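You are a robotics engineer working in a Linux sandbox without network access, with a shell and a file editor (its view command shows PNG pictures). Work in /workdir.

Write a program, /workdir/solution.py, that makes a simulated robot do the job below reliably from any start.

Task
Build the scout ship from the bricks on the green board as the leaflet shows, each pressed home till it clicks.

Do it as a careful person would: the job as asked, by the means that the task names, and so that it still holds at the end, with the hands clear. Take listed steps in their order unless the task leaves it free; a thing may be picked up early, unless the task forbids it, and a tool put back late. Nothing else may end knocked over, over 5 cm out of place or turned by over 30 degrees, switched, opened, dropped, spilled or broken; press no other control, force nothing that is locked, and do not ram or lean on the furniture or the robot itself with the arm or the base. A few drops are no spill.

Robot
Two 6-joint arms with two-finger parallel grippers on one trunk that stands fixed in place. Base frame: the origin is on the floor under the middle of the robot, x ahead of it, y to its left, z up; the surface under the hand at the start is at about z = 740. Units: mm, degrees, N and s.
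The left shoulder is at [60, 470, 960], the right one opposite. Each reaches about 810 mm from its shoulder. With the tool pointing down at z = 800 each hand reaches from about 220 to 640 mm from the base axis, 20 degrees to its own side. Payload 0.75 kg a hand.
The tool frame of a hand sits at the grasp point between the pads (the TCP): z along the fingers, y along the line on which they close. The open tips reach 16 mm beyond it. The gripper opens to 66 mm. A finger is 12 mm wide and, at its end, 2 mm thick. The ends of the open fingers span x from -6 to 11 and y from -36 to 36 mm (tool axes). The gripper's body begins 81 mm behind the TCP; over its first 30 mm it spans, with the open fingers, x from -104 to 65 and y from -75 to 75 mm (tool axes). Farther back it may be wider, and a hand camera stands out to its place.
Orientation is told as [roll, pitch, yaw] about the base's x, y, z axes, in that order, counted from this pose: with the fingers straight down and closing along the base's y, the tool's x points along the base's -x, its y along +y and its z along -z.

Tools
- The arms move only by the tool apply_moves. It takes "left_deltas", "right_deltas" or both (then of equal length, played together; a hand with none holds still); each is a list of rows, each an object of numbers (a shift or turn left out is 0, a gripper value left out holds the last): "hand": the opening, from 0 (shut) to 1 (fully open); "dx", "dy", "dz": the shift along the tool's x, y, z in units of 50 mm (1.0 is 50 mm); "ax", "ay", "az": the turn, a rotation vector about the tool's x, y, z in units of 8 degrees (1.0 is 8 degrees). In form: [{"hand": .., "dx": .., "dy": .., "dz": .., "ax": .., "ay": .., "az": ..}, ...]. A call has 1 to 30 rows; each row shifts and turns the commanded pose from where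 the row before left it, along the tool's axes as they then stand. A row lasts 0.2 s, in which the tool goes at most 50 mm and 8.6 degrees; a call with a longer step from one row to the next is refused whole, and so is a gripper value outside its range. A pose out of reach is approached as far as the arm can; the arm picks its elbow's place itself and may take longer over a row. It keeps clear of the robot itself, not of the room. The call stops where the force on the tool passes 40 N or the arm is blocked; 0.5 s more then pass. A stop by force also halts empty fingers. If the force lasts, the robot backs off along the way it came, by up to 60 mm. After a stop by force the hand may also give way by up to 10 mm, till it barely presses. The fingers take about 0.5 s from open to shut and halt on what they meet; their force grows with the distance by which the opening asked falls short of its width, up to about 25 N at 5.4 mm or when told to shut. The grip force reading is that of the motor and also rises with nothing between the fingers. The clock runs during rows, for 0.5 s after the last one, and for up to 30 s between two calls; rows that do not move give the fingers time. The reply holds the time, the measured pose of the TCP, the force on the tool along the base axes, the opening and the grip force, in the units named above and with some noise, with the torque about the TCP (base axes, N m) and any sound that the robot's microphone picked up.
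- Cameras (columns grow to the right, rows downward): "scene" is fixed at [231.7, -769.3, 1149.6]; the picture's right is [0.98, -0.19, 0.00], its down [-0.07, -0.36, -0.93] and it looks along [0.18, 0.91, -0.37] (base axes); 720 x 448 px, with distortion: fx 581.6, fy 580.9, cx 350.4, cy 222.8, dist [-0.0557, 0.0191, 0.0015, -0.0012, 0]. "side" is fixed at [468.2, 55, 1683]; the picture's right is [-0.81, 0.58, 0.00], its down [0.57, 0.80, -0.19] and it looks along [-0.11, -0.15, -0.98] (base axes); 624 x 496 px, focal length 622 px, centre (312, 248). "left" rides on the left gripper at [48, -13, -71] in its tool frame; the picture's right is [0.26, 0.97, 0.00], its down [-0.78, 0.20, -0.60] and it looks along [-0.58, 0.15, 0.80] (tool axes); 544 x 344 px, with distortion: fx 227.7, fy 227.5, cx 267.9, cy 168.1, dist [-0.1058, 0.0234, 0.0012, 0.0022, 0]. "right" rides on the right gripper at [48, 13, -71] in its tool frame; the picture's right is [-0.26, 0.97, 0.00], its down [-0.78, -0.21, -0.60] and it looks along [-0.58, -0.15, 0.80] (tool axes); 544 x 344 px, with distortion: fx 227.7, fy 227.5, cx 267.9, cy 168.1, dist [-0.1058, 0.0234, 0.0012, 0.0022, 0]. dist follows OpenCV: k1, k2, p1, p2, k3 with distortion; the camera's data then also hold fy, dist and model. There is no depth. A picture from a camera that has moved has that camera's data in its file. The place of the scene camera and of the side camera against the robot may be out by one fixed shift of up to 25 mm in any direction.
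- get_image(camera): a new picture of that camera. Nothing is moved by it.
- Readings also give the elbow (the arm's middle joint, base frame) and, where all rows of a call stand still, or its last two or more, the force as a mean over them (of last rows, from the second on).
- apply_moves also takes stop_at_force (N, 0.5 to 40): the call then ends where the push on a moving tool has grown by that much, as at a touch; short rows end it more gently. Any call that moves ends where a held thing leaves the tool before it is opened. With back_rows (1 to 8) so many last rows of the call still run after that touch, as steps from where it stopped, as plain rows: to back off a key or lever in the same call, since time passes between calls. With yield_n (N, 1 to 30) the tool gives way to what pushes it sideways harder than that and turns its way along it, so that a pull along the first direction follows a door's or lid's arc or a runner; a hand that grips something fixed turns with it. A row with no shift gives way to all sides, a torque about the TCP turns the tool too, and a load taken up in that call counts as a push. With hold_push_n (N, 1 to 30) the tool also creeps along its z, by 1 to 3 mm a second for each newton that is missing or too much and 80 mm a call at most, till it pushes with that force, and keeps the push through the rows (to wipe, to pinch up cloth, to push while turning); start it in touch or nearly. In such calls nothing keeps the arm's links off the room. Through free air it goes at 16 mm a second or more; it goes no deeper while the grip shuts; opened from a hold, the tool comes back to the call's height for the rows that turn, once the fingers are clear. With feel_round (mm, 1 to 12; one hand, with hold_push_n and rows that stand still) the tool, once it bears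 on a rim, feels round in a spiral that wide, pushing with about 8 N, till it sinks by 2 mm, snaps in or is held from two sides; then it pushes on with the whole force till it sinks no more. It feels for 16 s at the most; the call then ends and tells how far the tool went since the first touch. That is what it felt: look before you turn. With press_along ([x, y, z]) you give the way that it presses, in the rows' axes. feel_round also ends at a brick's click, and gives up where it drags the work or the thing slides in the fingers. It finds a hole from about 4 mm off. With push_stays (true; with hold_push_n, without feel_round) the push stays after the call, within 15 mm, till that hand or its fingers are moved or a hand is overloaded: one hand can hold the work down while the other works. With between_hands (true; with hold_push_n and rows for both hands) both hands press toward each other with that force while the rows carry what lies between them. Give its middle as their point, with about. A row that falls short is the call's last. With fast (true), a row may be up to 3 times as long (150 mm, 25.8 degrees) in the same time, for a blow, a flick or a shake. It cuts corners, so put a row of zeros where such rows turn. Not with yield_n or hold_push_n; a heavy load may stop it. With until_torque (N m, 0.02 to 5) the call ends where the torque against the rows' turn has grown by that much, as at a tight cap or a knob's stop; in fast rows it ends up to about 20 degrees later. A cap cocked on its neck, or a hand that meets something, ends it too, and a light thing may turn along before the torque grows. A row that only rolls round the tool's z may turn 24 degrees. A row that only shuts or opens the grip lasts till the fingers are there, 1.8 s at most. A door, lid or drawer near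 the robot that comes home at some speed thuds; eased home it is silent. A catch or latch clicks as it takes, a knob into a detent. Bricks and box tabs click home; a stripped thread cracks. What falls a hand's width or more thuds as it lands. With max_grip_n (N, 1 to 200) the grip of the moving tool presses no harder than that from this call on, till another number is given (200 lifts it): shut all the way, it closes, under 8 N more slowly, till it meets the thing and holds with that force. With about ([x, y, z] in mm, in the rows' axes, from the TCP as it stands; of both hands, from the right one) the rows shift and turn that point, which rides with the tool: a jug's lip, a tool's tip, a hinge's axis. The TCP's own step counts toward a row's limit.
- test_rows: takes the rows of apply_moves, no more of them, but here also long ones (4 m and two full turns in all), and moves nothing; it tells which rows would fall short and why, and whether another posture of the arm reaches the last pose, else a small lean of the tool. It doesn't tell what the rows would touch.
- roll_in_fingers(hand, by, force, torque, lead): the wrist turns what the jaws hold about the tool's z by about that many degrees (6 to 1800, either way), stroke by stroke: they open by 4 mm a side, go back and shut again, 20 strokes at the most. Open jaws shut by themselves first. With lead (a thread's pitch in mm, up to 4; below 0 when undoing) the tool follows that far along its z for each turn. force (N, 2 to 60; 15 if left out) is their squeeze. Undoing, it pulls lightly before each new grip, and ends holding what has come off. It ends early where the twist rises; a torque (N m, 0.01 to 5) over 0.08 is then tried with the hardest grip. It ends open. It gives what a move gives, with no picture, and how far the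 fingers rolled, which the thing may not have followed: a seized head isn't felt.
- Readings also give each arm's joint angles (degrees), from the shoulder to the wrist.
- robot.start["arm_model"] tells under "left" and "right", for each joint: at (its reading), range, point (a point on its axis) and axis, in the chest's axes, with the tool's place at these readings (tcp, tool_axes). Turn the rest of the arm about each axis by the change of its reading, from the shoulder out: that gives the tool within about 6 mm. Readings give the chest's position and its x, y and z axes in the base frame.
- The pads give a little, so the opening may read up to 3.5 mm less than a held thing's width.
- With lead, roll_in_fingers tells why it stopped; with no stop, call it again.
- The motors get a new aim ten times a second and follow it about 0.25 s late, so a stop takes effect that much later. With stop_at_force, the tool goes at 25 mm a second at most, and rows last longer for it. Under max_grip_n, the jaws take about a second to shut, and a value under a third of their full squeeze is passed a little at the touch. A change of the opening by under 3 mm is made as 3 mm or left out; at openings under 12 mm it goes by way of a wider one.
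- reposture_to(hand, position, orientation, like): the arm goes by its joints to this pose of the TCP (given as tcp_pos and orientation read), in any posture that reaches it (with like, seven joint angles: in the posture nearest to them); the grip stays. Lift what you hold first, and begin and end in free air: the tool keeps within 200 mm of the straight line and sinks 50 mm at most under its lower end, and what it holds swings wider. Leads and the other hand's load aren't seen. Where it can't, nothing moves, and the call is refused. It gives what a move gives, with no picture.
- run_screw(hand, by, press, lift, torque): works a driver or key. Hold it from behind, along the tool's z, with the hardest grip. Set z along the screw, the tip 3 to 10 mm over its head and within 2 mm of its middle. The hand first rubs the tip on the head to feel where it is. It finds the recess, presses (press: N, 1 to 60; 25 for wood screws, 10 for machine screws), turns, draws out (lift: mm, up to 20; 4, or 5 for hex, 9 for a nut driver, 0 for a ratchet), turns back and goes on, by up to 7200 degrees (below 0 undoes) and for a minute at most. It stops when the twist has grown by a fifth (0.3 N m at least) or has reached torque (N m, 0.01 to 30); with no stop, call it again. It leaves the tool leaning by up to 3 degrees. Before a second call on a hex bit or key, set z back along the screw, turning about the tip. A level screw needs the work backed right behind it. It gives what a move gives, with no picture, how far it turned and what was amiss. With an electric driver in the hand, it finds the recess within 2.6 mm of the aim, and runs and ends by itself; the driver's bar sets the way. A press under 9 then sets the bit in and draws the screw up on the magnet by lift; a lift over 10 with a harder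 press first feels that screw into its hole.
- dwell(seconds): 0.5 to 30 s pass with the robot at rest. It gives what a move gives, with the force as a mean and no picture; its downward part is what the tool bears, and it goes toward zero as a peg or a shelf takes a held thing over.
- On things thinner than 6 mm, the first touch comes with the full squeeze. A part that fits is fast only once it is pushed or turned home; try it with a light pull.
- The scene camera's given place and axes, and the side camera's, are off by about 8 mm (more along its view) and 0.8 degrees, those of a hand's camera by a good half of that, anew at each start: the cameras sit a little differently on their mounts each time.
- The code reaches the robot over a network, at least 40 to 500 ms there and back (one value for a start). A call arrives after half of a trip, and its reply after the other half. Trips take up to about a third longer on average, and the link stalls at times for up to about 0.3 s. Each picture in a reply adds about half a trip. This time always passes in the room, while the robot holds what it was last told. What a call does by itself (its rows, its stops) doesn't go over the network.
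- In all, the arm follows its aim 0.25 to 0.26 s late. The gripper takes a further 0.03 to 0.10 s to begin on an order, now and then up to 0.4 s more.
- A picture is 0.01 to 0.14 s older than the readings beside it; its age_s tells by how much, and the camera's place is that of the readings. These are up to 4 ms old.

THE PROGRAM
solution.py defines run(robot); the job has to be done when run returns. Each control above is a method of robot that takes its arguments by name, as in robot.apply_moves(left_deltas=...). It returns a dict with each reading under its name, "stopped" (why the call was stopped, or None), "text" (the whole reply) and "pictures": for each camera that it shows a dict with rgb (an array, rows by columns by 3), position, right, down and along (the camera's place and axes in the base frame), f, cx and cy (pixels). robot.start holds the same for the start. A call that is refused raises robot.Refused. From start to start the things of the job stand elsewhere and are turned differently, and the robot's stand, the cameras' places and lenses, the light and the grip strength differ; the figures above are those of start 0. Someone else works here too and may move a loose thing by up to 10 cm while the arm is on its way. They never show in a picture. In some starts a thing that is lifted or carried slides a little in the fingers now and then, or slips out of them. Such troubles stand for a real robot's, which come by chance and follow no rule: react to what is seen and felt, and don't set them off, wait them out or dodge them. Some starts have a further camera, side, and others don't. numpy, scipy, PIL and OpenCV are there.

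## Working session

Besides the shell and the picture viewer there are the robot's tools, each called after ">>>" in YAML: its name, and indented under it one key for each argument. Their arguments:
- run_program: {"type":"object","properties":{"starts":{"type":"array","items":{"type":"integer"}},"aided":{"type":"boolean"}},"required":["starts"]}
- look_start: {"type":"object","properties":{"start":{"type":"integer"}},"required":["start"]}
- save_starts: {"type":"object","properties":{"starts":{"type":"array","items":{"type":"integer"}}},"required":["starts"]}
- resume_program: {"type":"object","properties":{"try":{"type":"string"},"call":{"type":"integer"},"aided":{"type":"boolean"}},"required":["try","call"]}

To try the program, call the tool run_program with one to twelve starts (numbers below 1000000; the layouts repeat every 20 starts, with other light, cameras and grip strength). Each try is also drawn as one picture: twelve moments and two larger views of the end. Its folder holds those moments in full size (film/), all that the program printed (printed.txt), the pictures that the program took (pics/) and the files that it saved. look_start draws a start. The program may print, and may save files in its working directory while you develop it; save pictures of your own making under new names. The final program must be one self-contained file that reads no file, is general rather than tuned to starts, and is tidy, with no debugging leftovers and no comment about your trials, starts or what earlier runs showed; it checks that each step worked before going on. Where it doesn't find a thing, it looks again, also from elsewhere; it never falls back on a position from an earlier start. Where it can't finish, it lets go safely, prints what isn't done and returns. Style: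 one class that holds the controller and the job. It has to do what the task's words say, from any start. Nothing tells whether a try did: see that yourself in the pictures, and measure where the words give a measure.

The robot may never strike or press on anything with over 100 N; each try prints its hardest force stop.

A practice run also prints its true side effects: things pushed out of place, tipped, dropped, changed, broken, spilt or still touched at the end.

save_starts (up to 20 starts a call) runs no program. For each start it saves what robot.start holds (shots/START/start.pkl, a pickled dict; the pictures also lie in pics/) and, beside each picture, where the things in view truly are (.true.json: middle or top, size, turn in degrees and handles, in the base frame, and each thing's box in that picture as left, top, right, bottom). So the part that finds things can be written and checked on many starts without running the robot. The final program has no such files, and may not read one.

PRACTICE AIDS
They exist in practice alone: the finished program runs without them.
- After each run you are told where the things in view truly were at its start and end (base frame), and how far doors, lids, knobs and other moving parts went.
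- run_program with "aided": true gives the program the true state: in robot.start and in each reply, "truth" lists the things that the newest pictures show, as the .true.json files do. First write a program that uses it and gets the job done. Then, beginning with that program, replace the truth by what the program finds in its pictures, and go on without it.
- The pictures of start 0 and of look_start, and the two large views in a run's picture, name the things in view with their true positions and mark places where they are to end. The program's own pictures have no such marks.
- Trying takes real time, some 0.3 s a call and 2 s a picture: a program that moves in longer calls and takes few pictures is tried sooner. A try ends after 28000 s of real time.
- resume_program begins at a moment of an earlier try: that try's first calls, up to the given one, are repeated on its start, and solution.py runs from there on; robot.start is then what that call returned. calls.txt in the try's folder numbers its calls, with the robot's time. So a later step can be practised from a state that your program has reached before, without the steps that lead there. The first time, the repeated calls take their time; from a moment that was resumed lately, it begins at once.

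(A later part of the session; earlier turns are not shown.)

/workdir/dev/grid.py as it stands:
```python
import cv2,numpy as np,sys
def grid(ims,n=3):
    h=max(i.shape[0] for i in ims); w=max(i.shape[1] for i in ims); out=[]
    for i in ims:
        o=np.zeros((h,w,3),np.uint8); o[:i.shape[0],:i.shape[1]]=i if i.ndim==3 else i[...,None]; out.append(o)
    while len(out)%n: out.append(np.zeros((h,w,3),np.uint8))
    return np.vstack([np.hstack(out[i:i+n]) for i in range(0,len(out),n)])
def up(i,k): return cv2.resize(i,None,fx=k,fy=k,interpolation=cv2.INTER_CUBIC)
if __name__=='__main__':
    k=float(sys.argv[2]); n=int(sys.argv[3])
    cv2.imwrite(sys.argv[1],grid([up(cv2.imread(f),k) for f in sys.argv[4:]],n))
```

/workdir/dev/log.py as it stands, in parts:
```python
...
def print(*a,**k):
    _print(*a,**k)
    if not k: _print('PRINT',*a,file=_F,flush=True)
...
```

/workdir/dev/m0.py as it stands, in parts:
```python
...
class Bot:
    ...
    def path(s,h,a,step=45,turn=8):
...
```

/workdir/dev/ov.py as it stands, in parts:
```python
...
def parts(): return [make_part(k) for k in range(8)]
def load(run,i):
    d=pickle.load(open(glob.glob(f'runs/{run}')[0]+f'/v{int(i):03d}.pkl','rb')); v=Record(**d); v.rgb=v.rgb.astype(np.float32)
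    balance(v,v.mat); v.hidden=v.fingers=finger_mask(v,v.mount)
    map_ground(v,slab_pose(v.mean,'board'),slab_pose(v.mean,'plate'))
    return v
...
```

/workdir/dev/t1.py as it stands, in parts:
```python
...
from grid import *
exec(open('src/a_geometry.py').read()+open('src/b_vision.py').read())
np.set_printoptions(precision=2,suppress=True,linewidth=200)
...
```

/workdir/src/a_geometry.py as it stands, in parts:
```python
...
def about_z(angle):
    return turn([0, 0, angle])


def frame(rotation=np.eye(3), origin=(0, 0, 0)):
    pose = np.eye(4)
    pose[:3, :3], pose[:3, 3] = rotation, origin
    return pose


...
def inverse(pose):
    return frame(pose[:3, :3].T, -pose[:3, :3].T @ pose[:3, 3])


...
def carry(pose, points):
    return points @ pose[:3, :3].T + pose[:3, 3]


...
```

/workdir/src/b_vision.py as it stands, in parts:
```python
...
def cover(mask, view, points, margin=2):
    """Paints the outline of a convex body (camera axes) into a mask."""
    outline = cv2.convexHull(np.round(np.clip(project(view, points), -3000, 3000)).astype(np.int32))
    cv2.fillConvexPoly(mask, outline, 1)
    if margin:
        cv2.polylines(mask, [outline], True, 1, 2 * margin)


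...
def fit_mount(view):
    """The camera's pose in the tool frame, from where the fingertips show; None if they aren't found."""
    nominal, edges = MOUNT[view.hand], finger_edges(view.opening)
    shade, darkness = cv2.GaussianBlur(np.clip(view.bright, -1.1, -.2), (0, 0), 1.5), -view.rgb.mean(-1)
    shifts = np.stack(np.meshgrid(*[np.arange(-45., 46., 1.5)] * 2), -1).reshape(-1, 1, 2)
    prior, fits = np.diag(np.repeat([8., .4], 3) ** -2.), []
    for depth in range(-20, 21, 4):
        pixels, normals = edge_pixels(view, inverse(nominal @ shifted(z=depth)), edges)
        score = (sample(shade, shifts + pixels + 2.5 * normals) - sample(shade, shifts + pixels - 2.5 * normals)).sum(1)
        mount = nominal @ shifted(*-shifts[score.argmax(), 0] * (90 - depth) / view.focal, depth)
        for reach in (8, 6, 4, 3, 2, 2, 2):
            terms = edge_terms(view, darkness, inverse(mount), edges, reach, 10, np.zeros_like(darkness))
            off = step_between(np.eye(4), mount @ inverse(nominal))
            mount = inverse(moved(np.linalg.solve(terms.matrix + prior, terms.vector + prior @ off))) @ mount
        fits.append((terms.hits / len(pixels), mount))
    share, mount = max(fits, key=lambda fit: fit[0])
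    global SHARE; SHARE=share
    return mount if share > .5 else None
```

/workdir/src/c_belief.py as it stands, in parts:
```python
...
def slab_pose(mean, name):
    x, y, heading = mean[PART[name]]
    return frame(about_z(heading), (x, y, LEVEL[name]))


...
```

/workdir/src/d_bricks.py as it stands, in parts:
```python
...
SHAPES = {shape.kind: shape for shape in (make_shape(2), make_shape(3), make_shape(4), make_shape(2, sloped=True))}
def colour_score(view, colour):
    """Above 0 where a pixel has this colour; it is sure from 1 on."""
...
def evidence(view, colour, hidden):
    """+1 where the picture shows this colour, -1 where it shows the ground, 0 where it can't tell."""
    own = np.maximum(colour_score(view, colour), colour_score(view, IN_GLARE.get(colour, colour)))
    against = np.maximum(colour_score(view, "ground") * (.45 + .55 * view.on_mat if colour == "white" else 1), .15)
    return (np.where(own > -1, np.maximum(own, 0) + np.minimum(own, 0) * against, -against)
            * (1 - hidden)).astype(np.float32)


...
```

```bash
cd /workdir; sed -n 741,1090p src/f_job.py
```

```text
    def over_seat(self, part, x, y, z):
        """The tool's pose that holds the brick so far from its seat."""
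        return self.seat(part) @ shifted(x, y, z) @ inverse(self.held.pose)

    def off_seat(self, part):
        return (inverse(self.seat(part)) @ self.tool(self.held.hand) @ self.held.pose)[:3, 3]

    def tips_over_studs(self, part, tool):
        """How far the fingertips of a tool at this pose are above the studs round a seat."""
        return carry(inverse(self.seat(part)) @ tool, finger_points(0, 1, (0,)))[:, 2].min() - STUD_HEIGHT

    def hover(self, part):
        """Brings the held brick over its seat, a little short of the neighbour behind it."""
        hand, aside = self.held.hand, 2.5 * part.backed
        for height in (30, 14):
            goal = self.over_seat(part, aside, 0, height)
            home = self.over_seat(part, 0, 0, 0)
            if (self.effort(hand, home) == np.inf or hand_clearance(self.room(), [home], self.held.width + 2) < -1.5
                    or self.tips_over_studs(part, home) < .8):
                raise RuntimeError(f"the {part.colour} brick can't be built in as it sits in the fingers")
            if height == 30:
                self.travel(hand, self.reach(hand, goal))
            else:
                self.go(hand, goal, 6)
            self.check_grip(self.check_plate(part))
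        self.settle(hand, self.over_seat(part, aside, 0, 6), 1.5, 3)
        if self.off_seat(part)[2] > 9.5:
            raise RuntimeError(f"something is in the {part.colour} brick's way")

    def land(self, part):
        """Lowers the held brick onto the studs, and learns from the touch how deep it sits in the fingers."""
        held, hand = self.held, self.held.hand
        for depth in (.7, 2.7, 4.7):
            self.go(hand, self.over_seat(part, 1.5 * part.backed, 0, -depth), 2, False)
            if self.off_seat(part)[2] > 1.5 - depth and self.now[hand + "_contact_force"][2] > 3:
                break
        sight = unit(carry(held.pose, MIDDLE) - self.mount(hand)[:3, 3])
        slip = np.clip((STUD_HEIGHT - self.off_seat(part)[2]) / (self.tool(hand)[2, :3] @ sight), -4, 4)
        held.pose = shifted(*slip * sight * [1, 0, 1]) @ held.pose

    def slide(self, part, place, lead):
        """Slides the held brick over the studs to a place near its seat, by a push that grows till it moves."""
        hand = self.held.hand
        outward = unit((self.tool(hand)[:3, 3] - SHOULDER[hand]) * [1, 1, 0])
        axes, force = np.array([outward, np.cross(UP, outward)]), np.zeros(2)
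        aim = self.reach(hand, self.over_seat(part, *place, STUD_HEIGHT)) + lead
        for _ in range(15):
            miss = axes @ self.seat(part)[:3, :2] @ (place - self.off_seat(part)[:2])
            if not .45 < np.linalg.norm(miss) < 6 or self.off_seat(part)[2] < .9:
                break
            force = np.where(force * miss < 0, .3 * force, force) + [.9, .4] * miss / max(np.linalg.norm(miss), .6)
            if np.abs(force / [9, 3.2]).max() > 1 or not self.send(hand, [aim + self.bend_for(hand, force @ axes)]):
                break
        return aim

    def bear(self, hand, aim, forces):
        """Bears straight down from this aim with these forces in turn; False if the arm gave up under the load."""
        loaded = self.now[hand + "_contact_force"][2] > 30
        if not self.send(hand, [aim + self.bend_for(hand, -force * UP) for force in forces]):
            return False
        if loaded and self.now[hand + "_contact_force"][2] < 15:
            self.aim[hand], self.adrift = self.joints(hand), True
            return False
        return True

    def push(self, hand, aim, most, room):
        """Bears down harder and harder, and eases off.

        It ends at a click, at so many N, or when the fingertips have used up their room; returns how far they sank.
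        """
        clicks, level, force = self.clicks, carry(self.tool(hand), PAD)[2], 10
        for _ in range(11):
            if not self.bear(hand, aim, (.9 * force, force, force)):
                return np.inf
            sunk, load = level - carry(self.tool(hand), PAD)[2], self.now[hand + "_contact_force"][2]
            if self.clicks > clicks or load > most - 1.5 or sunk > room:
                break
            force += min(most - load, 7 if load < 17 else 4 if load < 35 else 20)
        if load > 33 and not self.bear(hand, aim, (force - 6,)):
            return np.inf
        self.send(hand, [aim + self.bend_for(hand, -.4 * force * UP), aim])
        return sunk

    def seek(self, part):
        """Feels for the studs with the held brick, pressing at a few places, till it clicks or sinks."""
        hand, clicks = self.held.hand, self.clicks
        self.land(part)
        lead = (self.aim[hand] - self.reach(hand, self.over_seat(part, *self.off_seat(part)[:2], STUD_HEIGHT))
                + self.bend_for(hand, max(self.now[hand + "_contact_force"][2] - 6, 0) * UP))
        for place in islice(part.places, 3):
            for _ in range(3):
                aim = self.slide(part, np.array(place), lead)
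                if np.linalg.norm(self.off_seat(part)[:2]) < 2.5:
                    break
                self.check_plate(part)
            if np.linalg.norm(self.off_seat(part)[:2]) > 3:
                raise RuntimeError(f"the {part.colour} brick doesn't get over its seat")
            room = min(self.tips_over_studs(part, self.tool(hand)) - 1, 3.2)
            if self.push(hand, aim, PRESSING[part.studs], room) > min(room, 2) or self.clicks > clicks:
                return
            self.check_plate(part)

    def spot(self, part, grip):
        """Looks between the opened fingers at a brick that was let go on its seat; returns how far off it lies."""
        if self.opening(grip.hand) < grip.width + 6:
            self.set_fingers(grip.hand, grip.width + 9)
        view = self.look_at_ship(grip.hand)
        offset = seat_offset(view, self.slab("plate"), part, self.built)
        if self.showing(view, [Record(**{**vars(part), "seat": part.seat @ shifted(*offset)})]) < .2:
            raise RuntimeError("it has come off its seat")
        return offset

    def press(self, part, grip, firmly):
        """Presses on the studs of a brick that was let go on its seat, here and there, till it clicks.

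        One that lies aside or stands high isn't in line with the studs below, and is spared unless pressed firmly.
        """
        hand, clicks = grip.hand, self.clicks
        for opening, pose in pressings(part.shape, grip.pose[:3, :3]):
            if np.linalg.norm(self.spot(part, grip)) > (3.5 if firmly else 1.8):
                return
            self.set_fingers(hand, opening)
            self.go(hand, self.seat(part) @ shifted(z=7) @ pose, 5)
            self.settle(hand, self.seat(part) @ shifted(z=5) @ pose, 1., 3)
            self.go(hand, self.seat(part) @ pose, 2, False)
            self.push(hand, self.aim[hand], PRESSING[part.studs] + (14 if firmly else 6), 3.5)
            height = (carry(self.tool(hand), PAD) - carry(self.seat(part) @ pose, PAD))[2]
            self.back_off(hand)
            if self.clicks > clicks or (height > 2.2 and not firmly):
                return
            if height < -4:
                raise RuntimeError("it has come off its seat")

    def fasten(self, part, grip, clicks, firmly):
        """Lets go of the brick on its seat and presses it till there is a click more than so many.

        If it stays loose, it is taken up again instead, and False is returned.
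        """
        for again in range(4):
            brick = self.let_go()
            if self.clicks == clicks:
                self.press(part, grip, firmly or again > 0)
            if self.clicks > clicks:
                self.strike(brick)
                self.built.append(part)
                return True
            offset = self.spot(part, grip)
            self.close_on(brick, self.seat(part) @ shifted(*offset + STUD_HEIGHT * UP), grip)
            if self.lift():
                return False
        self.let_go()
        raise RuntimeError("it sticks to the plate but doesn't click")

    def build_in(self, part, grip):
        """Clicks the held brick home on its seat and lets go; returns False if it has taken it up again instead."""
        self.hover(part)
        clicks = self.clicks
        try:
            self.seek(part)
        except RuntimeError as trouble:
            print(f"{part.colour} brick: {trouble}")
        return self.fasten(part, grip, clicks, False)

    def check_seated(self, part):
        """Makes sure by a picture that the brick that has clicked sits on its seat."""
        views = [self.look_at_ship(self.active)]
        while self.showing(views[-1], [part]) < .5:
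            if len(views) > 3:
                self.built.pop()
                raise RuntimeError("it isn't on its seat")
            views.append(self.look_at(self.active, self.seat(part)[:3, 3], 60, views, True))

    def drag_plate(self, way):
        """Drags the plate this way with the shut fingertips on its studs, and finds it again."""
        plate, room, options = self.slab("plate"), self.room(), []
        along, pulls = unit(way), np.arange(0, np.linalg.norm(way) + 30, 4)
        for hand, x, y, heading in product(HANDS, range(-32, 33, 8), (-24, 24), range(0, 360, 30)):
            point, axes = carry(plate, np.array([x, y, STUD_HEIGHT])), about_z(heading) @ DOWN
            pose = frame(axes, point - axes @ PAD)
            cost = self.effort(hand, pose) - (point - plate[:3, 3]) @ along
            if cost < np.inf and hand_clearance(room, [shifted(z=4) @ pose], 0) > 3:
                options.append((cost + min(self.effort(hand, shifted(*pulls[-1] * along) @ pose), 200), hand, pose))
        _, hand, pose = min(options, key=lambda option: option[0])
        self.use(hand)
        self.travel(hand, self.reach(hand, shifted(z=25) @ pose), 0)
        self.plate_lost = True
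        self.go(hand, shifted(z=6) @ pose, 5)
        for pull in pulls:
            self.go(hand, shifted(*pull * along - 7 * UP) @ pose, 3, False)
            gone = (self.tool(hand) - pose)[:3, 3] * [1, 1, 0]
            if gone @ along > np.linalg.norm(way):
                break
        self.go(hand, shifted(*gone - 4 * UP) @ pose, 5, False)
        self.back_off(hand)
        self.locate_plate()

    def draw_in(self, part):
        """Gets the plate away from the board's rim, over which it might tip."""
        for _ in range(3):
            if np.linalg.norm(self.way_in(part)) > 16:
                self.drag_plate(self.way_in(part))

    def tipping_plan(self, point):
        """How to take the ship by one of its bricks and tip the plate toward this point on it, or None."""
        plate, room, options = self.slab("plate"), self.room(), []
        outward = unit((point - self.seat(self.built[0])[:3, 3]) * [1, 1, 0])
        for part, hand in product(self.built, HANDS):
            for grip in upright_grips(part.shape):
                pose = self.seat(part) @ grip.pose
                gap = hand_clearance(room, [pose, pose @ shifted(z=-10)], grip.width + 8)
                cost = grip.cost + crowding(gap + .5) + self.effort(hand, pose)
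                for tilt, swing in product((60, 48, 36), (0, 25, -25, 50, -50)) if cost < np.inf else ():
                    way = about_z(swing) @ outward
                    tipped = (frame(turn(tilt * np.cross(UP, way)), plate[:3, 3] + (tilt - 10) * way + 58 * UP)
                              @ shifted(*-plate[:3, 3]) @ pose)
                    more = .4 * abs(swing) - tilt + strain(self.reach(hand, tipped))
                    if more < np.inf and hand_clearance(room, [tipped], grip.width) > 8:
                        options.append(Record(**{**vars(grip), "cost": cost + more}, hand=hand, part=part,
                                              tipped=tipped, opening=grip.width + 8))
        return min(options, key=lambda option: option.cost, default=None)

    def tip_off(self, point):
        """Lifts the plate by its ship, tips it so that a loose brick at this point slides off, and puts it back."""
        plan = self.tipping_plan(point) if self.built and self.on_plate(point) else None
        if plan is None:
            return
        hand, part = plan.hand, plan.part
        self.use(hand)
        self.travel(hand, self.reach(hand, self.seat(part) @ plan.pose @ shifted(z=-26)), plan.opening)
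        self.look_at_ship(hand)
        self.loose = [brick for brick in self.loose if not self.on_plate(brick.centre)]
        self.close_on(Record(colour=part.colour, shape=part.shape), self.seat(part), plan)
        start = self.tool(hand)
        try:
            for pose in (shifted(z=58) @ start, plan.tipped, plan.tipped):
                self.go(hand, pose, 4)
        finally:
            for height, pace in ((58, 5), (12, 6), (4, 3), (0, 2)):
                self.go(hand, shifted(z=height) @ start, pace, height > 4)
            self.strike(self.let_go())
            self.plate_lost = True
        self.locate_plate()

    def fetch(self, part):
        """Takes up a brick for this part; returns the grip if the brick can be built in with it, else None.

        A brick that already sticks to its seat is pressed home instead.
        """
        for _ in range(5):
            brick = self.find(part)
            if self.plate_lost:
                self.locate_plate()
                continue
            room = self.room(brick)
            grips = self.seat_grips(part, room)
            if not grips:
                for other in self.loose:
                    if other is not brick and self.on_plate(other.centre):
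                        self.inspect(other, self.nearer_hand(other.centre))
                raise RuntimeError(f"no hand reaches the {part.colour} brick's seat")
            grip = None
            if brick.flat and tilt_of(brick.pose) < 10:
                grip = self.building_grip(part.shape, brick.pose, grips, room, brick.seen_by)
            direct = grip is not None
            for rolls in ((0,), (8, -8, 16, -16)):
                grip = grip or self.righting_grip(brick, grips, room, rolls)
            if grip is None or part.misses > 1:
                part.misses = 0
                self.tip_off(brick.centre)
                self.strike(brick)
                raise RuntimeError("it can't be gripped where it lies")
            if grip.hand in brick.seen_by:
                part.misses += 1
                if not self.take(brick, grip):
                    if not direct or np.linalg.norm(self.off_seat(part)[:2]) > 4:
                        self.let_go()
                        raise RuntimeError("it sticks to the plate")
                    direct = not self.fasten(part, grip, self.clicks, True)
                part.misses = 0
                return grip if direct else None
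            if not self.inspect(brick, grip.hand):
                raise RuntimeError("it isn't where it was")

    def add(self, part):
        """Builds one brick in, starting over wherever something goes amiss."""
        self.missing = None
        self.doubt_bricks()
        while part.attempts < 14:
            part.attempts += 1
            try:
                if self.plate_lost:
                    self.locate_plate()
                if self.held is not None:
                    self.set_down(part)
                if not any(part is other for other in self.built):
                    self.draw_in(part)
                    grip = self.fetch(part)
                    if grip is None or not any(self.build_in(part, grip) for _ in range(3)):
                        continue
                return self.check_seated(part)
            except self.troubles as trouble:
                print(f"{part.colour} brick: {trouble}")
                self.recover()
        raise RuntimeError(f"the {part.colour} brick could not be built in")

    def recover(self):
        """Gets the working hand clear after a step that went amiss."""
        hand = self.active
        tips = carry(self.tool(hand), PAD)
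        self.plate_lost |= self.on_plate(tips) and tips[2] < LEVEL["plate"] + 3 * HEIGHT
        if self.held is not None and self.opening(self.held.hand) < self.held.width - 4:
            self.last_seen = carry(self.tool(self.held.hand), PAD) * [1, 1, 0] + BOARD_TOP * UP
            self.held = None
        joints = self.joints(hand)
        self.send(hand, [joints - self.sag[hand], self.raised(hand, joints, 815) - self.sag[hand]])
        self.anchor(hand)

    def finish(self, part):
        """Puts down what is still held and takes the hands clear."""
        for _ in range(4):
            try:
                if self.held is not None:
                    self.set_down(part)
                for hand in HANDS:
                    self.park(hand)
                return
            except self.troubles as trouble:
                print(trouble)
                self.recover()

    def build(self):
        """Does the job, or as much of it as can be done, and tells how far it got."""
        parts = [make_part(number) for number in range(len(STEPS))]
        try:
            self.get_bearings()
            self.survey()
            for part in parts:
                self.add(part)
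        except Exception as trouble:
            print(trouble)
        self.finish(parts[min(len(self.built), len(parts) - 1)])
        left_out = ", ".join(part.colour for part in parts[len(self.built):])
        print(f"Not done: these bricks are not built in: {left_out}." if left_out else "The scout ship is built.")


def run(robot):
    ShipBuilder(robot).build()
```

```bash
cd /workdir; python3 - <<'E'
p='src/b_vision.py'
s=open(p).read()
s=s.replace("    global SHARE; SHARE=share\n","").replace("return mount if share > .5 else None","return mount if share > .78 else None")
open(p,'w').write(s)
E
cat dev/f1.py; cat dev/ov.py | head -60; cat dev/raw.py; cat dev/mk.sh; cat dev/ed.py
```

```text
import sys; sys.path.insert(0,'dev')
import ov
from ov import *
from wk import rebuild
def refit(run,ids,colour,c,kinds=None,show=True):
    s,vs=rebuild(run,ids); keep=[]; sg=[]
    b=Record(colour=colour,centre=np.array(c,float),pose=None,shape=None,kinds=kinds or KINDS[colour])
    fb=ov.fit_brick
    def spy(*a): f=fb(*a); keep.extend(f); sg[:]=[a[1:]]; return f
    ov.fit_brick=spy; r=s.fit(b,vs); ov.fit_brick=fb
    print(run,ids,'->',r)
    if sg: print('  centre',sg[0][1],'levels',sg[0][2],sg[0][3])
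    for f in sorted(keep,key=lambda f:-f.score)[:4]: print('  ',f.shape.kind,round(f.score),f.flat,round(tilt_of(f.pose)),carry(f.pose,MIDDLE),colour_areas(f,sg[0][0]))
    ims=[]
    for v in vs:
        p=project(v,carry(inverse(v.pose),np.array(c,float))).astype(int); box=np.clip([p[0]-70,p[1]-60,p[0]+70,p[1]+60],0,999)
        im=canvas(v,3,box)
        if keep: f=max(keep,key=lambda f:f.score); brick(im,v,f.shape,inverse(v.pose)@f.pose,(255,0,255),box=box)
        e=evidence(v,colour,v.hidden)[box[1]:box[3],box[0]:box[2]]
        ims+= [im,up(np.dstack([(e*127+128).astype(np.uint8)]*3),3)]
    return ims
if __name__=='__main__':
    ims=refit('057_start142',[33,34],'white',[438.25,61.31,752])+refit('057_start142',[40,41],'white',[438.25,56.6,752])
    cv2.imwrite('view/a.png',grid(ims,4))
"""ov.py run ids... : logged views with the believed held brick (magenta), ship (cyan) and plate studs (yellow)"""
import sys,glob,pickle; sys.path.insert(0,'dev')
from grid import *
for n in sorted(glob.glob('src/*.py')): exec(compile(open(n).read(),n,'exec'))
np.set_printoptions(precision=2,suppress=True,linewidth=220)
def parts(): return [make_part(k) for k in range(8)]
def load(run,i):
    d=pickle.load(open(glob.glob(f'runs/{run}')[0]+f'/v{int(i):03d}.pkl','rb')); v=Record(**d); v.rgb=v.rgb.astype(np.float32)
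    balance(v,v.mat); v.hidden=v.fingers=finger_mask(v,v.mount)
    map_ground(v,slab_pose(v.mean,'board'),slab_pose(v.mean,'plate'))
    return v
BOX=(185,55,355,195)
def canvas(v,k=3,box=BOX): return up(v.rgb.astype(np.uint8)[box[1]:box[3],box[0]:box[2],::-1],k).copy()
def dots(im,v,pts,col,k=3,box=BOX,r=1):
    for p in project(v,pts): cv2.circle(im,tuple(np.round(np.clip((p-box[:2]+.5)*k-.5,-999,9999)).astype(int)),r,col,-1)
def brick(im,v,shape,seen,col,**k):
    e=brick_edges(shape,inverse(seen)[:3,3],True); dots(im,v,carry(seen,np.vstack([e.points,np.c_[shape.studs,np.full(len(shape.studs),11.3)]])),col,**k)
if __name__=='__main__':
    ims=[]
    for i in sys.argv[2:]:
        v=load(sys.argv[1],i); im=canvas(v); C=inverse(v.pose)@slab_pose(v.mean,'plate')
        if v.held: brick(im,v,SHAPES[v.held[1]],inverse(v.mount)@v.held[2],(255,0,255))
        for p in parts()[:v.built]: brick(im,v,p.shape,C@p.seat,(255,255,0))
        dots(im,v,carry(C,np.array([[x,y,1.7] for x in range(-36,37,8) for y in range(-28,29,8)])),(0,255,255))
        cv2.putText(im,str(i),(4,16),0,.6,(0,255,255),2); ims.append(im)
    cv2.imwrite('view/a.png',grid(ims,3 if len(ims)!=4 else 2))
"""raw.py run ids... : logged views, whole"""
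import sys,glob,pickle,cv2; sys.path.insert(0,'dev')
from grid import *
ims=[]
for i in sys.argv[2:]:
    d=pickle.load(open(glob.glob(f'runs/{sys.argv[1]}')[0]+f'/v{int(i):03d}.pkl','rb')); im=d['rgb'][:,:,::-1].copy()
    cv2.putText(im,str(i),(4,16),0,.6,(0,255,255),2); ims.append(im)
cv2.imwrite('view/a.png',grid(ims,3 if len(ims)!=4 else 2))
cd /workdir && cat src/*.py dev/log.py "$@" > solution.py && python3 -m py_compile solution.py && echo built
import re
A,B,C,D,E_,F=['/workdir/src/'+n for n in('a_geometry.py','b_vision.py','c_belief.py','d_bricks.py','e_room.py','f_job.py')]
L='/workdir/dev/log.py'
def sub(path, old, new):
    s=open(path).read(); assert s.count(old)==1,(path,old[:70],s.count(old)); open(path,'w').write(s.replace(old,new))
def method(name, new, path=F):
    """replace a whole method / function"""
    s=open(path).read()
    m=re.search(r'^( *)def '+name+r'\(',s,re.M); assert m,name
    ind=m[1]; n=re.search(r'\n\n(?:\n(?=\S)|(?= {0,%d}\S))'%len(ind),s[m.start():])
    end=m.start()+n.start()+1 if n else len(s)
    open(path,'w').write(s[:m.start()]+new.lstrip('\n')+s[end:])
```

```bash
cd /workdir; cat dev/log.py; grep -n -i "orange" runs/057_start175/o.txt | head -50
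```

```text
# ---- development only
import pickle, traceback, time
np.set_printoptions(precision=2,suppress=True,linewidth=200)
_F=open('o.txt','w')
def P(*a): print(*a,file=_F,flush=True)
_PICS=[]
def heading_of(pose): return np.degrees(np.arctan2(pose[1, 0], pose[0, 0]))
def _wrap(name,after):
    f=getattr(ShipBuilder,name)
    def g(s,*a,**k):
        r=f(s,*a,**k); after(s,r,*a,**k); return r
    setattr(ShipBuilder,name,g)
def _digested(s,r,v,*a,**k):
    v.n=len(_PICS)
    d={k:getattr(v,k) for k in('hand','joints','opening','focal','centre','lens','pose')}; d['rgb']=v.rgb.astype(np.uint8)
    d.update(t=s.now['t'],mat=s.mat[v.hand],mount=s.mount(v.hand),mean=s.belief.mean.copy(),held=None if s.held is None else(s.held.colour,[k for k in SHAPES if SHAPES[k] is s.held.shape][0],s.held.pose.copy()),built=len(s.built),loose=[(b.colour,b.centre,b.pose) for b in s.loose])
    _PICS.append(v.n); pickle.dump(d,open(f'v{v.n:03d}.pkl','wb'))
    P(f"  view {v.n} t={s.now['t']:.0f}",v.hand[0],{k[0]:(int(t.hits),int(t.free)) for k,t in getattr(v,'fits',{}).items()},s.belief.mean[42:],len(s.loose))
_wrap('digest',_digested)
def _fitted(s,r,b,vs):
    P('  fit',b.colour,b.centre,None if r is None else(round(r),b.flat,round(tilt_of(b.pose)),round(heading_of(b.pose)),b.shape.kind,round(min(b.odds,999))))
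_wrap('fit',_fitted)
def sound(s): return [l for l in s.now['text'].split('\n') if ':' not in l or l.split(':')[0] not in s.now]
def sound(s): return [l for l in s.now['text'].split('\n') if not l.startswith(('t:','stops so','left_','right_','chest','left joints','right joints'))]
def _T(s): return f"t={s.now['t']:.0f}"
def _tr(s,col):
    return [(t['name'][:18],t['centre'],t.get('yaw'),t.get('tilt')) for t in s.now.get('truth',[]) if t['name'].startswith(col)]
_hear0=ShipBuilder.hear
def _hear(s,r):
    _hear0(s,r); z=sound(s)
    if s.now['t']>1700: raise SystemError('abort')
    if 'pictures' in r and r['pictures'] and len(_PICS)>1: z=[l for l in z if 'heard' in l]
    if z: P('   ',_T(s),z)
ShipBuilder.hear=_hear
def _pre(name,before):
    f=getattr(ShipBuilder,name)
    def g(s,*a,**k):
        before(s,*a,**k); return f(s,*a,**k)
    setattr(ShipBuilder,name,g)
def _adding(s,p): s.part=p; P('=====',p.colour,p.seat[:3,3],_T(s))
_pre('add',_adding)
_pre('take',lambda s,b,g:P('TAKE',_T(s),b.colour,g.hand,'cost',round(g.cost),'open',round(g.opening),'tooltilt',round(180-tilt_of(g.brick_pose@g.pose)),'q',s.reach(g.hand,g.brick_pose@g.pose).round(),'want',step_between(frame(DOWN),inverse(g.pose))))
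_wrap('take',lambda s,r,b,g:P('  held',step_between(frame(DOWN),s.held.pose),s.opening(g.hand)))
_wrap('spot',lambda s,r,p,g:P('  spot',r[:2]))
_wrap('lift',lambda s,r:P('  lifted',r))
_wrap('showing',lambda s,r,v,p:P('  showing',v.n,round(r,2)))
_wrap('set_fingers',lambda s,r,h,w,**k:P('    fingers',round(w),s.opening(h),'z',round(carry(s.tool(h),PAD)[2],2)))
_pre('close_on',lambda s,b,p,g:P('    close goal z',round(carry(p@g.pose,PAD)[2],2)))
_wrap('tipping_plan',lambda s,r,p:P('TIP',_T(s),p,r and (r.hand,r.part.colour,round(r.cost),round(180-tilt_of(r.tipped)))))
for _n in('locate_plate','set_down','hover','land','press','let_go','recover'): _pre(_n,lambda s,*a,_n=_n:P(_n.upper(),_T(s)))
def _where(s,h):
    if not hasattr(s,'part'): return None
    T=inverse(s.seat(s.part))@s.tool(h)
    o=step_between(np.eye(4),T@s.held.pose) if s.held else carry(T,PAD)-[0,0,11.3]
    return o if np.abs(o[:2]).max()<15 else None
def _sent(s,r,h,*a,**k):
    o=_where(s,h)
    if o is not None and o[2]<20: P('     ',_T(s),o,s.now[h+'_contact_force'],s.opening(h))
_wrap('send',_sent)
def _seen(s,r,h,n=False):
    if n: P('      seen',_where(s,h))
_wrap('look',_seen)
_wrap('check_grip',lambda s,r,v:P('  grip',v.n,round(s.held.score),np.r_[(carry(s.held.pose,MIDDLE)-carry(s.held.expected,MIDDLE))[::2],step_between(s.held.expected,s.held.pose)[4]],s.opening(s.held.hand)))
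_wrap('land',lambda s,r,p:P('  landed',s.off_seat(p),'inhand',(carry(s.held.pose,MIDDLE)-carry(s.held.expected,MIDDLE))[::2],s.now[s.held.hand+'_contact_force']))
_wrap('slide',lambda s,r,p,pl,l:P('  slid',_T(s),pl,s.off_seat(p),s.now[s.held.hand+'_contact_force']))
_wrap('push',lambda s,r,h,a,m,o:P('  pushed',_T(s),round(r,2),_where(s,h),'clicks',s.clicks))
_print=print
def print(*a,**k):
    _print(*a,**k)
    if not k: _print('PRINT',*a,file=_F,flush=True)
class _Count:
    def __init__(s,r): s._r=r; s.n=0; s.start=r.start; s.Refused=r.Refused
    def __getattr__(s,k):
        f=getattr(s._r,k)
        def g(**a): s.n+=1; return f(**a)
        return g
class _Pk(pickle.Pickler):
    def persistent_id(s,o): return 'cycle' if isinstance(o,cycle) else next((k for k in SHAPES if SHAPES[k] is o),None)
class _Un(pickle.Unpickler):
    def persistent_load(s,k): return cycle(SEEKING) if k=='cycle' else SHAPES[k]
def _snap(s,name,*a):
    d={k:v for k,v in vars(s).items() if k not in('robot','now','troubles')}
    with open(f's{s.robot.n:04d}.pkl','wb') as f: _Pk(f).dump((d,a))
    P('  SNAP',name,s.robot.n)
for _n in('add','build_in','set_down'): _pre(_n,lambda s,*a,_n=_n:_snap(s,_n,*a))
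def restore(robot,run,n):
    s=ShipBuilder(_Count(robot)); d,a=_Un(open(f'/workdir/runs/{run}/s{n:04d}.pkl','rb')).load(); vars(s).update(d); s.robot.n=n
    for k in('attempts','misses'): vars(a[0]).setdefault(k,0)
    return s,a
def _guard(name):
    f=getattr(ShipBuilder,name)
    def g(s,*a):
        try: return f(s,*a)
        except Exception: P(traceback.format_exc()); raise
    setattr(ShipBuilder,name,g)
for _n in('add','get_bearings','survey'): _guard(_n)
def run(robot):
    try: ShipBuilder(_Count(robot)).build()
    except Exception: P(traceback.format_exc()); print('EXC')
_M=open('m.txt','w')
def _m(s,tag,h,goal=None,extra=''):
    print_=_print; print_(tag,h[0],s.now['t'],*np.round(np.r_[s.aim[h],s.joints(h),np.zeros(6) if goal is None else goal,s.now[h+'_contact_force']],3),extra,file=_M,flush=True)
_wrap('send',lambda s,r,h,a,*x,**k:_m(s,'S',h,a[0],len(a)))
_wrap('drive',lambda s,r,h,g,pace=40.,grip=None,free=True:_m(s,'D' if free else 'C',h,g[-1],pace))
_wrap('set_fingers',lambda s,r,h,w,**k:_m(s,'F',h,None,w))
_wrap('picture',lambda s,r,h:_m(s,'V',h,None,0))
_wrap('anchor',lambda s,r,h:_m(s,'A',h,None,0))
def resume(robot,CASES,upto=8):
    t=robot.start['t']; run_,n=CASES[min(CASES,key=lambda k:abs(k-t))]
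    s,a=restore(robot,run_,n); _PICS.extend([0]*300); s.part=a[0]
    try:
        if len(a)>1:
            try: any(s.build_in(*a) for _ in range(3))
            except s.troubles as e: print(e); s.recover()
        s.add(a[0])
        for k in range(len(s.built),upto): s.add(make_part(k))
        print('done',len(s.built))
    except Exception: P(traceback.format_exc()); print('EXC')
_pre('drag_plate',lambda s,w:P('DRAG',_T(s),w))
162:===== orange [24.  0.  0.] t=236
165:  fit orange [512.54 -55.88 752.  ] None
175:  fit orange [509.92 -55.05 752.  ] None
190:  fit orange [415.27 -74.68 767.3 ] None
193:  fit orange [396.66 -59.61 767.3 ] None
196:  fit orange [513.05 -54.82 752.  ] None
204:  fit orange [512.88 -57.18 752.91] (53, True, 0, 88, 'slope', 999)
206:TAKE t=381 orange right cost 43 open 30 tooltilt 8 q [ 41.  68.  33.   5.  75. -49.] want [ -6.07   0.   -21.08   0.     8.     0.  ]
208:PRINT orange brick: the orange brick isn't where it was
214:  fit orange [511.32 -55.86 752.  ] None
222:  fit orange [509.54 -55.23 752.  ] None
228:  fit orange [510.06 -54.83 752.  ] None
238:  fit orange [415.18 -74.46 767.3 ] None
241:  fit orange [396.26 -59.56 767.3 ] None
244:  fit orange [510.05 -54.79 752.  ] None
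249:  fit orange [510.35 -54.95 752.  ] None
254:  fit orange [510.38 -54.68 752.  ] None
259:  fit orange [510.09 -55.08 752.  ] None
268:  fit orange [510.19 -55.1  752.  ] None
277:  fit orange [509.93 -55.25 752.  ] None
294:  fit orange [414.86 -74.68 767.3 ] None
297:  fit orange [509.59 -55.39 752.  ] None
300:  fit orange [396.23 -59.7  767.3 ] None
310:  fit orange [512.69 -57.43 753.05] (71, True, 0, 86, 'slope', 999)
311:TAKE t=769 orange right cost 39 open 30 tooltilt 8 q [ 41.  67.  34.   4.  74. -47.] want [ -6.07   0.   -21.08   0.     8.     0.  ]
384:PRINT orange brick: it isn't on its seat
405:  fit orange [416.11 -74.43 767.3 ] None
408:  fit orange [397.42 -59.33 767.3 ] None
457:  fit orange [416.12 -74.07 767.3 ] None
460:  fit orange [397.36 -58.85 767.3 ] None
509:  fit orange [415.27 -72.71 767.3 ] None
512:  fit orange [396.83 -57.85 767.3 ] None
543:LookupError: no orange brick of the right kind was found
545:PRINT no orange brick of the right kind was found
546:PRINT Not done: these bricks are not built in: orange, blue, blue, white, black, red.
```

```bash
cd /workdir; sed -n '162,176p;200,210p;306,314p;366,390p' runs/057_start175/o.txt | cut -c1-170; python3 dev/raw.py 057_start175 36 37 45 46 71 72
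```

```text
===== orange [24.  0.  0.] t=236
  view 36 t=238 r {'b': (84, 89), 'p': (102, 103)} [483.83 -58.69 -89.81 409.59 -69.78 -38.61] 7
  view 37 t=242 r {'b': (63, 63), 'p': (55, 55)} [483.82 -58.66 -89.82 409.47 -69.74 -38.55] 7
  fit orange [512.54 -55.88 752.  ] None
  view 38 t=244 r {'b': (111, 111), 'p': (57, 57)} [484.06 -58.41 -89.77 409.83 -69.41 -38.54] 6
  view 39 t=248 r {'b': (116, 118), 'p': (71, 71)} [483.91 -58.43 -89.8  409.69 -69.29 -38.45] 6
  view 40 t=250 r {'b': (100, 100), 'p': (49, 49)} [483.85 -58.44 -89.79 409.74 -68.99 -38.38] 6
  view 41 t=251 r {'b': (109, 112), 'p': (100, 100)} [484.03 -58.41 -89.77 409.78 -69.07 -38.46] 6
  view 42 t=260 l {'b': (80, 82), 'p': (84, 84)} [483.72 -58.02 -89.74 409.53 -68.76 -38.5 ] 6
  view 43 t=266 r {'b': (54, 54), 'p': (65, 65)} [483.58 -58.12 -89.76 409.3  -68.75 -38.53] 6
  view 44 t=272 l {'b': (129, 129), 'p': (0, 0)} [483.41 -58.12 -89.72 409.17 -68.74 -38.52] 7
  view 45 t=279 r {'b': (74, 74), 'p': (62, 62)} [483.19 -58.36 -89.74 408.91 -69.18 -38.63] 7
  view 46 t=283 r {'b': (93, 93), 'p': (53, 55)} [483.25 -58.35 -89.74 408.97 -69.16 -38.59] 8
  fit orange [509.92 -55.05 752.  ] None
  view 47 t=285 r {'b': (81, 85), 'p': (55, 55)} [483.31 -58.31 -89.74 408.76 -69.28 -38.6 ] 7
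  view 68 t=371 r {'b': (90, 94), 'p': (78, 78)} [483.35 -58.36 -89.78 408.98 -69.33 -38.56] 7
  view 69 t=376 r {'b': (98, 101), 'p': (89, 91)} [483.32 -58.38 -89.79 408.93 -69.57 -38.6 ] 8
  view 70 t=378 r {'b': (91, 92), 'p': (59, 60)} [483.38 -58.35 -89.8  408.98 -69.56 -38.69] 8
  view 71 t=381 r {'b': (40, 40), 'p': (41, 41)} [483.37 -58.36 -89.8  408.93 -69.44 -38.62] 8
  fit orange [512.88 -57.18 752.91] (53, True, 0, 88, 'slope', 999)
  fit blue [ 522.81 -105.53  752.85] (71, True, 0, -100, 'slope', 999)
TAKE t=381 orange right cost 43 open 30 tooltilt 8 q [ 41.  68.  33.   5.  75. -49.] want [ -6.07   0.   -21.08   0.     8.     0.  ]
  view 72 t=387 r {'b': (58, 60), 'p': (62, 62)} [483.38 -58.33 -89.8  409.02 -69.51 -38.55] 7
PRINT orange brick: the orange brick isn't where it was
RECOVER t=387
  view 73 t=391 r {'b': (102, 102), 'p': (39, 39)} [483.39 -58.39 -89.8  408.91 -69.24 -38.55] 7
  view 155 t=759 r {'b': (89, 94), 'p': (64, 64)} [483.19 -58.48 -89.79 408.91 -69.74 -38.49] 8
  view 156 t=764 r {'b': (73, 74), 'p': (74, 74)} [483.16 -58.49 -89.8  409.01 -69.64 -38.54] 9
  view 157 t=765 r {'b': (72, 77), 'p': (87, 87)} [483.15 -58.55 -89.8  409.05 -69.67 -38.54] 9
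  view 158 t=769 r {'b': (81, 81), 'p': (64, 64)} [483.13 -58.49 -89.8  408.97 -69.45 -38.58] 9
  fit orange [512.69 -57.43 753.05] (71, True, 0, 86, 'slope', 999)
TAKE t=769 orange right cost 39 open 30 tooltilt 8 q [ 41.  67.  34.   4.  74. -47.] want [ -6.07   0.   -21.08   0.     8.     0.  ]
  view 159 t=772 r {'b': (59, 61), 'p': (61, 61)} [483.13 -58.45 -89.8  408.97 -69.65 -38.48] 9
    close goal z 753.54
    fingers 0 15.6 z 756.15
      t=834 [-6.71  1.    0.02  0.25  0.27  0.78] [-1.5, 0.1, 18.7] 14.7
      t=835 [-6.99  1.03  0.02  0.24  0.27  0.78] [-2.2, -2.4, 5.5] 14.7
  pushed t=835 1.56 [-6.99  1.03  0.02  0.24  0.27  0.78] clicks 3
LET_GO t=835
    fingers 25 24.8 z 757.27
      t=838 [-9.09 -0.14 18.23] [0.3, 0.8, -1.3] 24.8
  view 164 t=838 r {'b': (60, 65), 'p': (83, 83)} [483.21 -58.58 -89.79 410.06 -69.23 -38.75] 8
      seen [-1.62 -1.06 18.63]
  showing 164 0.22
  view 165 t=842 r {'b': (92, 96), 'p': (108, 108)} [483.21 -58.65 -89.79 409.84 -69.03 -38.54] 8
      seen None
  showing 165 0.08
  view 166 t=846 r {'b': (47, 51), 'p': (123, 124)} [483.25 -58.53 -89.8  409.77 -69.3  -38.5 ] 8
      seen None
  showing 166 0.14
  view 167 t=849 r {'b': (98, 110), 'p': (119, 120)} [483.29 -58.6  -89.81 409.68 -69.48 -38.79] 8
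      seen None
  showing 167 0.35
PRINT orange brick: it isn't on its seat
RECOVER t=849
  view 168 t=854 r {'b': (115, 119), 'p': (102, 103)} [483.27 -58.63 -89.8  409.73 -69.19 -38.72] 8
  view 169 t=859 r {'b': (89, 94), 'p': (134, 136)} [483.36 -58.6  -89.8  409.91 -69.33 -38.7 ] 7
  view 170 t=860 r {'b': (91, 96), 'p': (135, 136)} [483.31 -58.64 -89.79 409.85 -69.49 -38.64] 7
  view 171 t=862 r {'b': (92, 97), 'p': (88, 89)} [483.25 -58.66 -89.8  409.98 -69.26 -38.72] 7
  view 172 t=864 r {'b': (74, 74), 'p': (12, 12)} [483.27 -58.6  -89.81 410.02 -69.34 -38.7 ] 7
```

View /workdir/view/a.png

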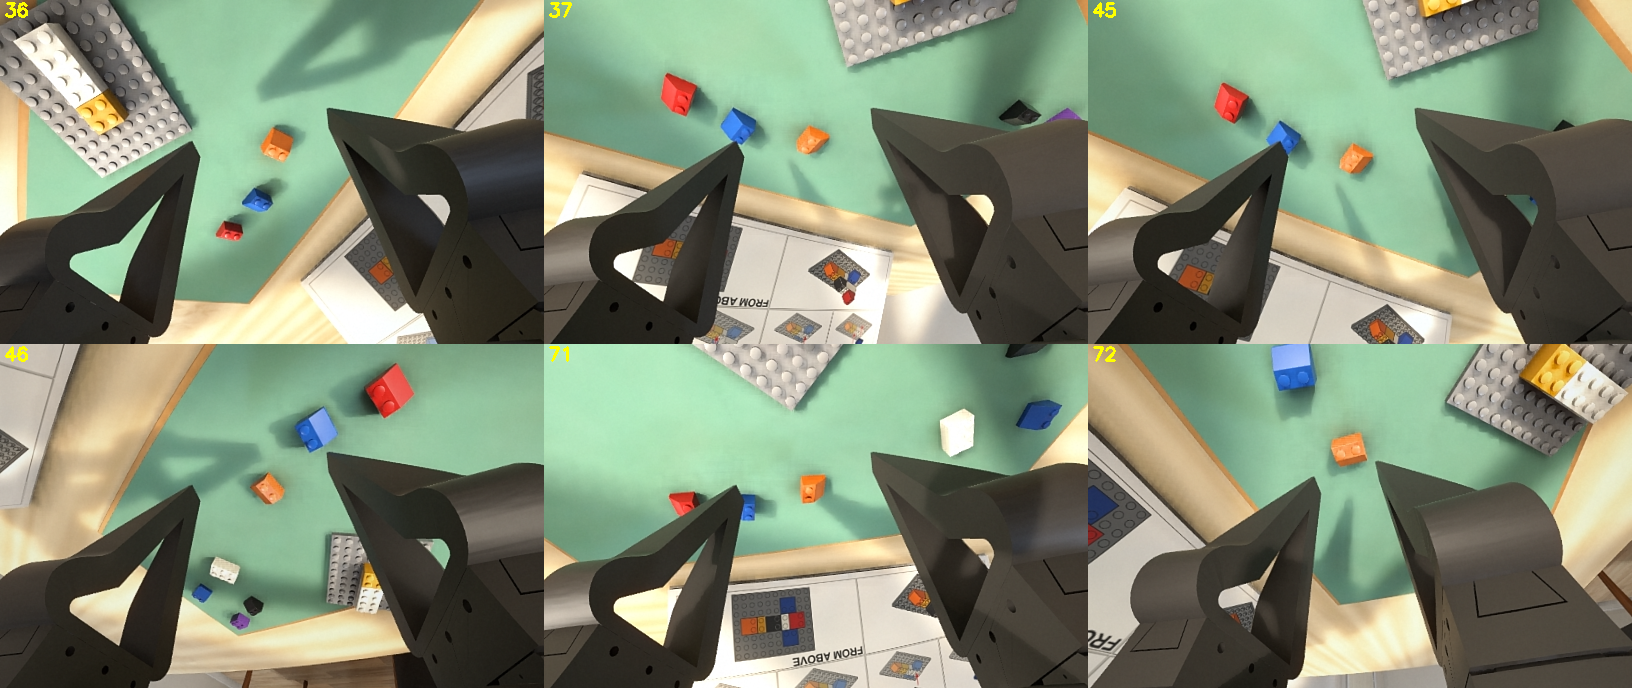

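```bash
cd /workdir; cat > dev/c1.py <<'E'
import sys; sys.path.insert(0,'dev')
from ov import *
run='057_start175'
def stat(v,m,name):
    if m.sum()<5: return
    print(name,m.sum(),'red',np.percentile(v.red[m],[10,50,90]),'blue',np.percentile(v.blue[m],[10,50,90]),'br',np.percentile(v.bright[m],[50]),'rgb',np.median(v.rgb[m],0))
for i in (36,37,45,46,71,72):
    v=load(run,i); pose=frame(about_z(87),(512.8,-57.3,748.1))
    m=np.zeros(v.red.shape,np.float32); cover(m,v,carry(inverse(v.pose)@pose,SHAPES['slope'].corners),0); m=cv2.erode(m,np.ones((5,5)))>0
    stat(v,m,f'{i} brick'); print('   mat',v.mat,'warm',v.table_warmth, 'ev>0',(evidence(v,'orange',0)[m]>0).mean().round(2),'ground',(colour_score(v,'ground')[m]>0).mean().round(2))
for i in (164,165,166,167):
    v=load(run,i); p=parts()[2]; C=inverse(v.pose)@slab_pose(v.mean,'plate')@p.seat
    m=np.zeros(v.red.shape,np.float32); cover(m,v,carry(C,SHAPES['slope'].corners),0); m=(cv2.erode(m,np.ones((5,5)))>0)&(v.fingers<.5)
    stat(v,m,f'{i} seat'); 
    p=parts()[1]; C=inverse(v.pose)@slab_pose(v.mean,'plate')@p.seat
    m=np.zeros(v.red.shape,np.float32); cover(m,v,carry(C,SHAPES['2x2'].corners),0); m=(cv2.erode(m,np.ones((5,5)))>0)&(v.fingers<.5)
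    stat(v,m,f'{i}   yellow'); 
v=load(run,36); m=np.zeros(v.red.shape,bool); m[20:60,465:490]=1; stat(v,m,'table'); m[:]=0; m[310:340,200:290]=1; stat(v,m,'table')
E
python3 dev/c1.py
```

```text
36 brick 518 red [0.29 0.51 0.54] blue [-0.89 -0.77 -0.5 ] br [-0.08] rgb [203.5 101.   39. ]
   mat [165.64 211.84 174.08] warm 0.22 ev>0 0.8 ground 0.24
37 brick 377 red [0.24 0.37 0.55] blue [-1.08 -0.62 -0.44] br [0.09] rgb [254. 152.  71.]
   mat [165.64 211.84 174.08] warm 0.3 ev>0 0.55 ground 0.5
45 brick 413 red [0.26 0.35 0.51] blue [-0.87 -0.55 -0.41] br [0.11] rgb [252. 157.  82.]
   mat [165.64 211.84 174.08] warm 0.3 ev>0 0.45 ground 0.64
46 brick 409 red [0.24 0.34 0.44] blue [-0.74 -0.42 -0.27] br [0.15] rgb [241. 148.  89.]
   mat [165.64 211.84 174.08] warm 0.22 ev>0 0.4 ground 0.78
71 brick 421 red [0.32 0.49 0.58] blue [-1.21 -0.76 -0.54] br [0.02] rgb [250. 126.  48.]
   mat [165.64 211.84 174.08] warm 0.3 ev>0 0.85 ground 0.21
72 brick 648 red [0.24 0.34 0.45] blue [-0.66 -0.51 -0.39] br [0.12] rgb [250. 155.  83.]
   mat [165.64 211.84 174.08] warm 0.22 ev>0 0.39 ground 0.75
164 seat 587 red [0.1  0.25 0.45] blue [-1.03 -0.57 -0.34] br [0.12] rgb [248. 170.  84.]
164   yellow 935 red [-0.06  0.15  0.25] blue [-1.61 -0.99 -0.1 ] br [0.11] rgb [246. 186.  61.]
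165 seat 431 red [0.19 0.23 0.36] blue [-0.55 -0.41 -0.36] br [0.05] rgb [255. 178. 109.]
165   yellow 498 red [-0.02  0.06  0.14] blue [-0.94 -0.78 -0.61] br [0.05] rgb [255. 212.  85.]
166 seat 481 red [0.19 0.23 0.35] blue [-0.61 -0.49 -0.44] br [-0.01] rgb [255. 180. 101.]
166   yellow 426 red [-0.04  0.12  0.31] blue [-1.22 -0.85 -0.54] br [-0.02] rgb [255.  200.5  74. ]
167 seat 262 red [0.26 0.36 0.41] blue [-0.64 -0.59 -0.3 ] br [0.06] rgb [255.  155.   77.5]
167   yellow 256 red [0.05 0.12 0.27] blue [-0.85 -0.53 -0.29] br [0.06] rgb [255. 198. 110.]
table 1000 red [-0.11 -0.09 -0.06] blue [-0.2  -0.14 -0.09] br [0.19] rgb [251. 248. 204.]
table 2700 red [-0.11 -0.09 -0.01] blue [-0.2  -0.16 -0.1 ] br [0.2] rgb [255. 251. 201.]
```

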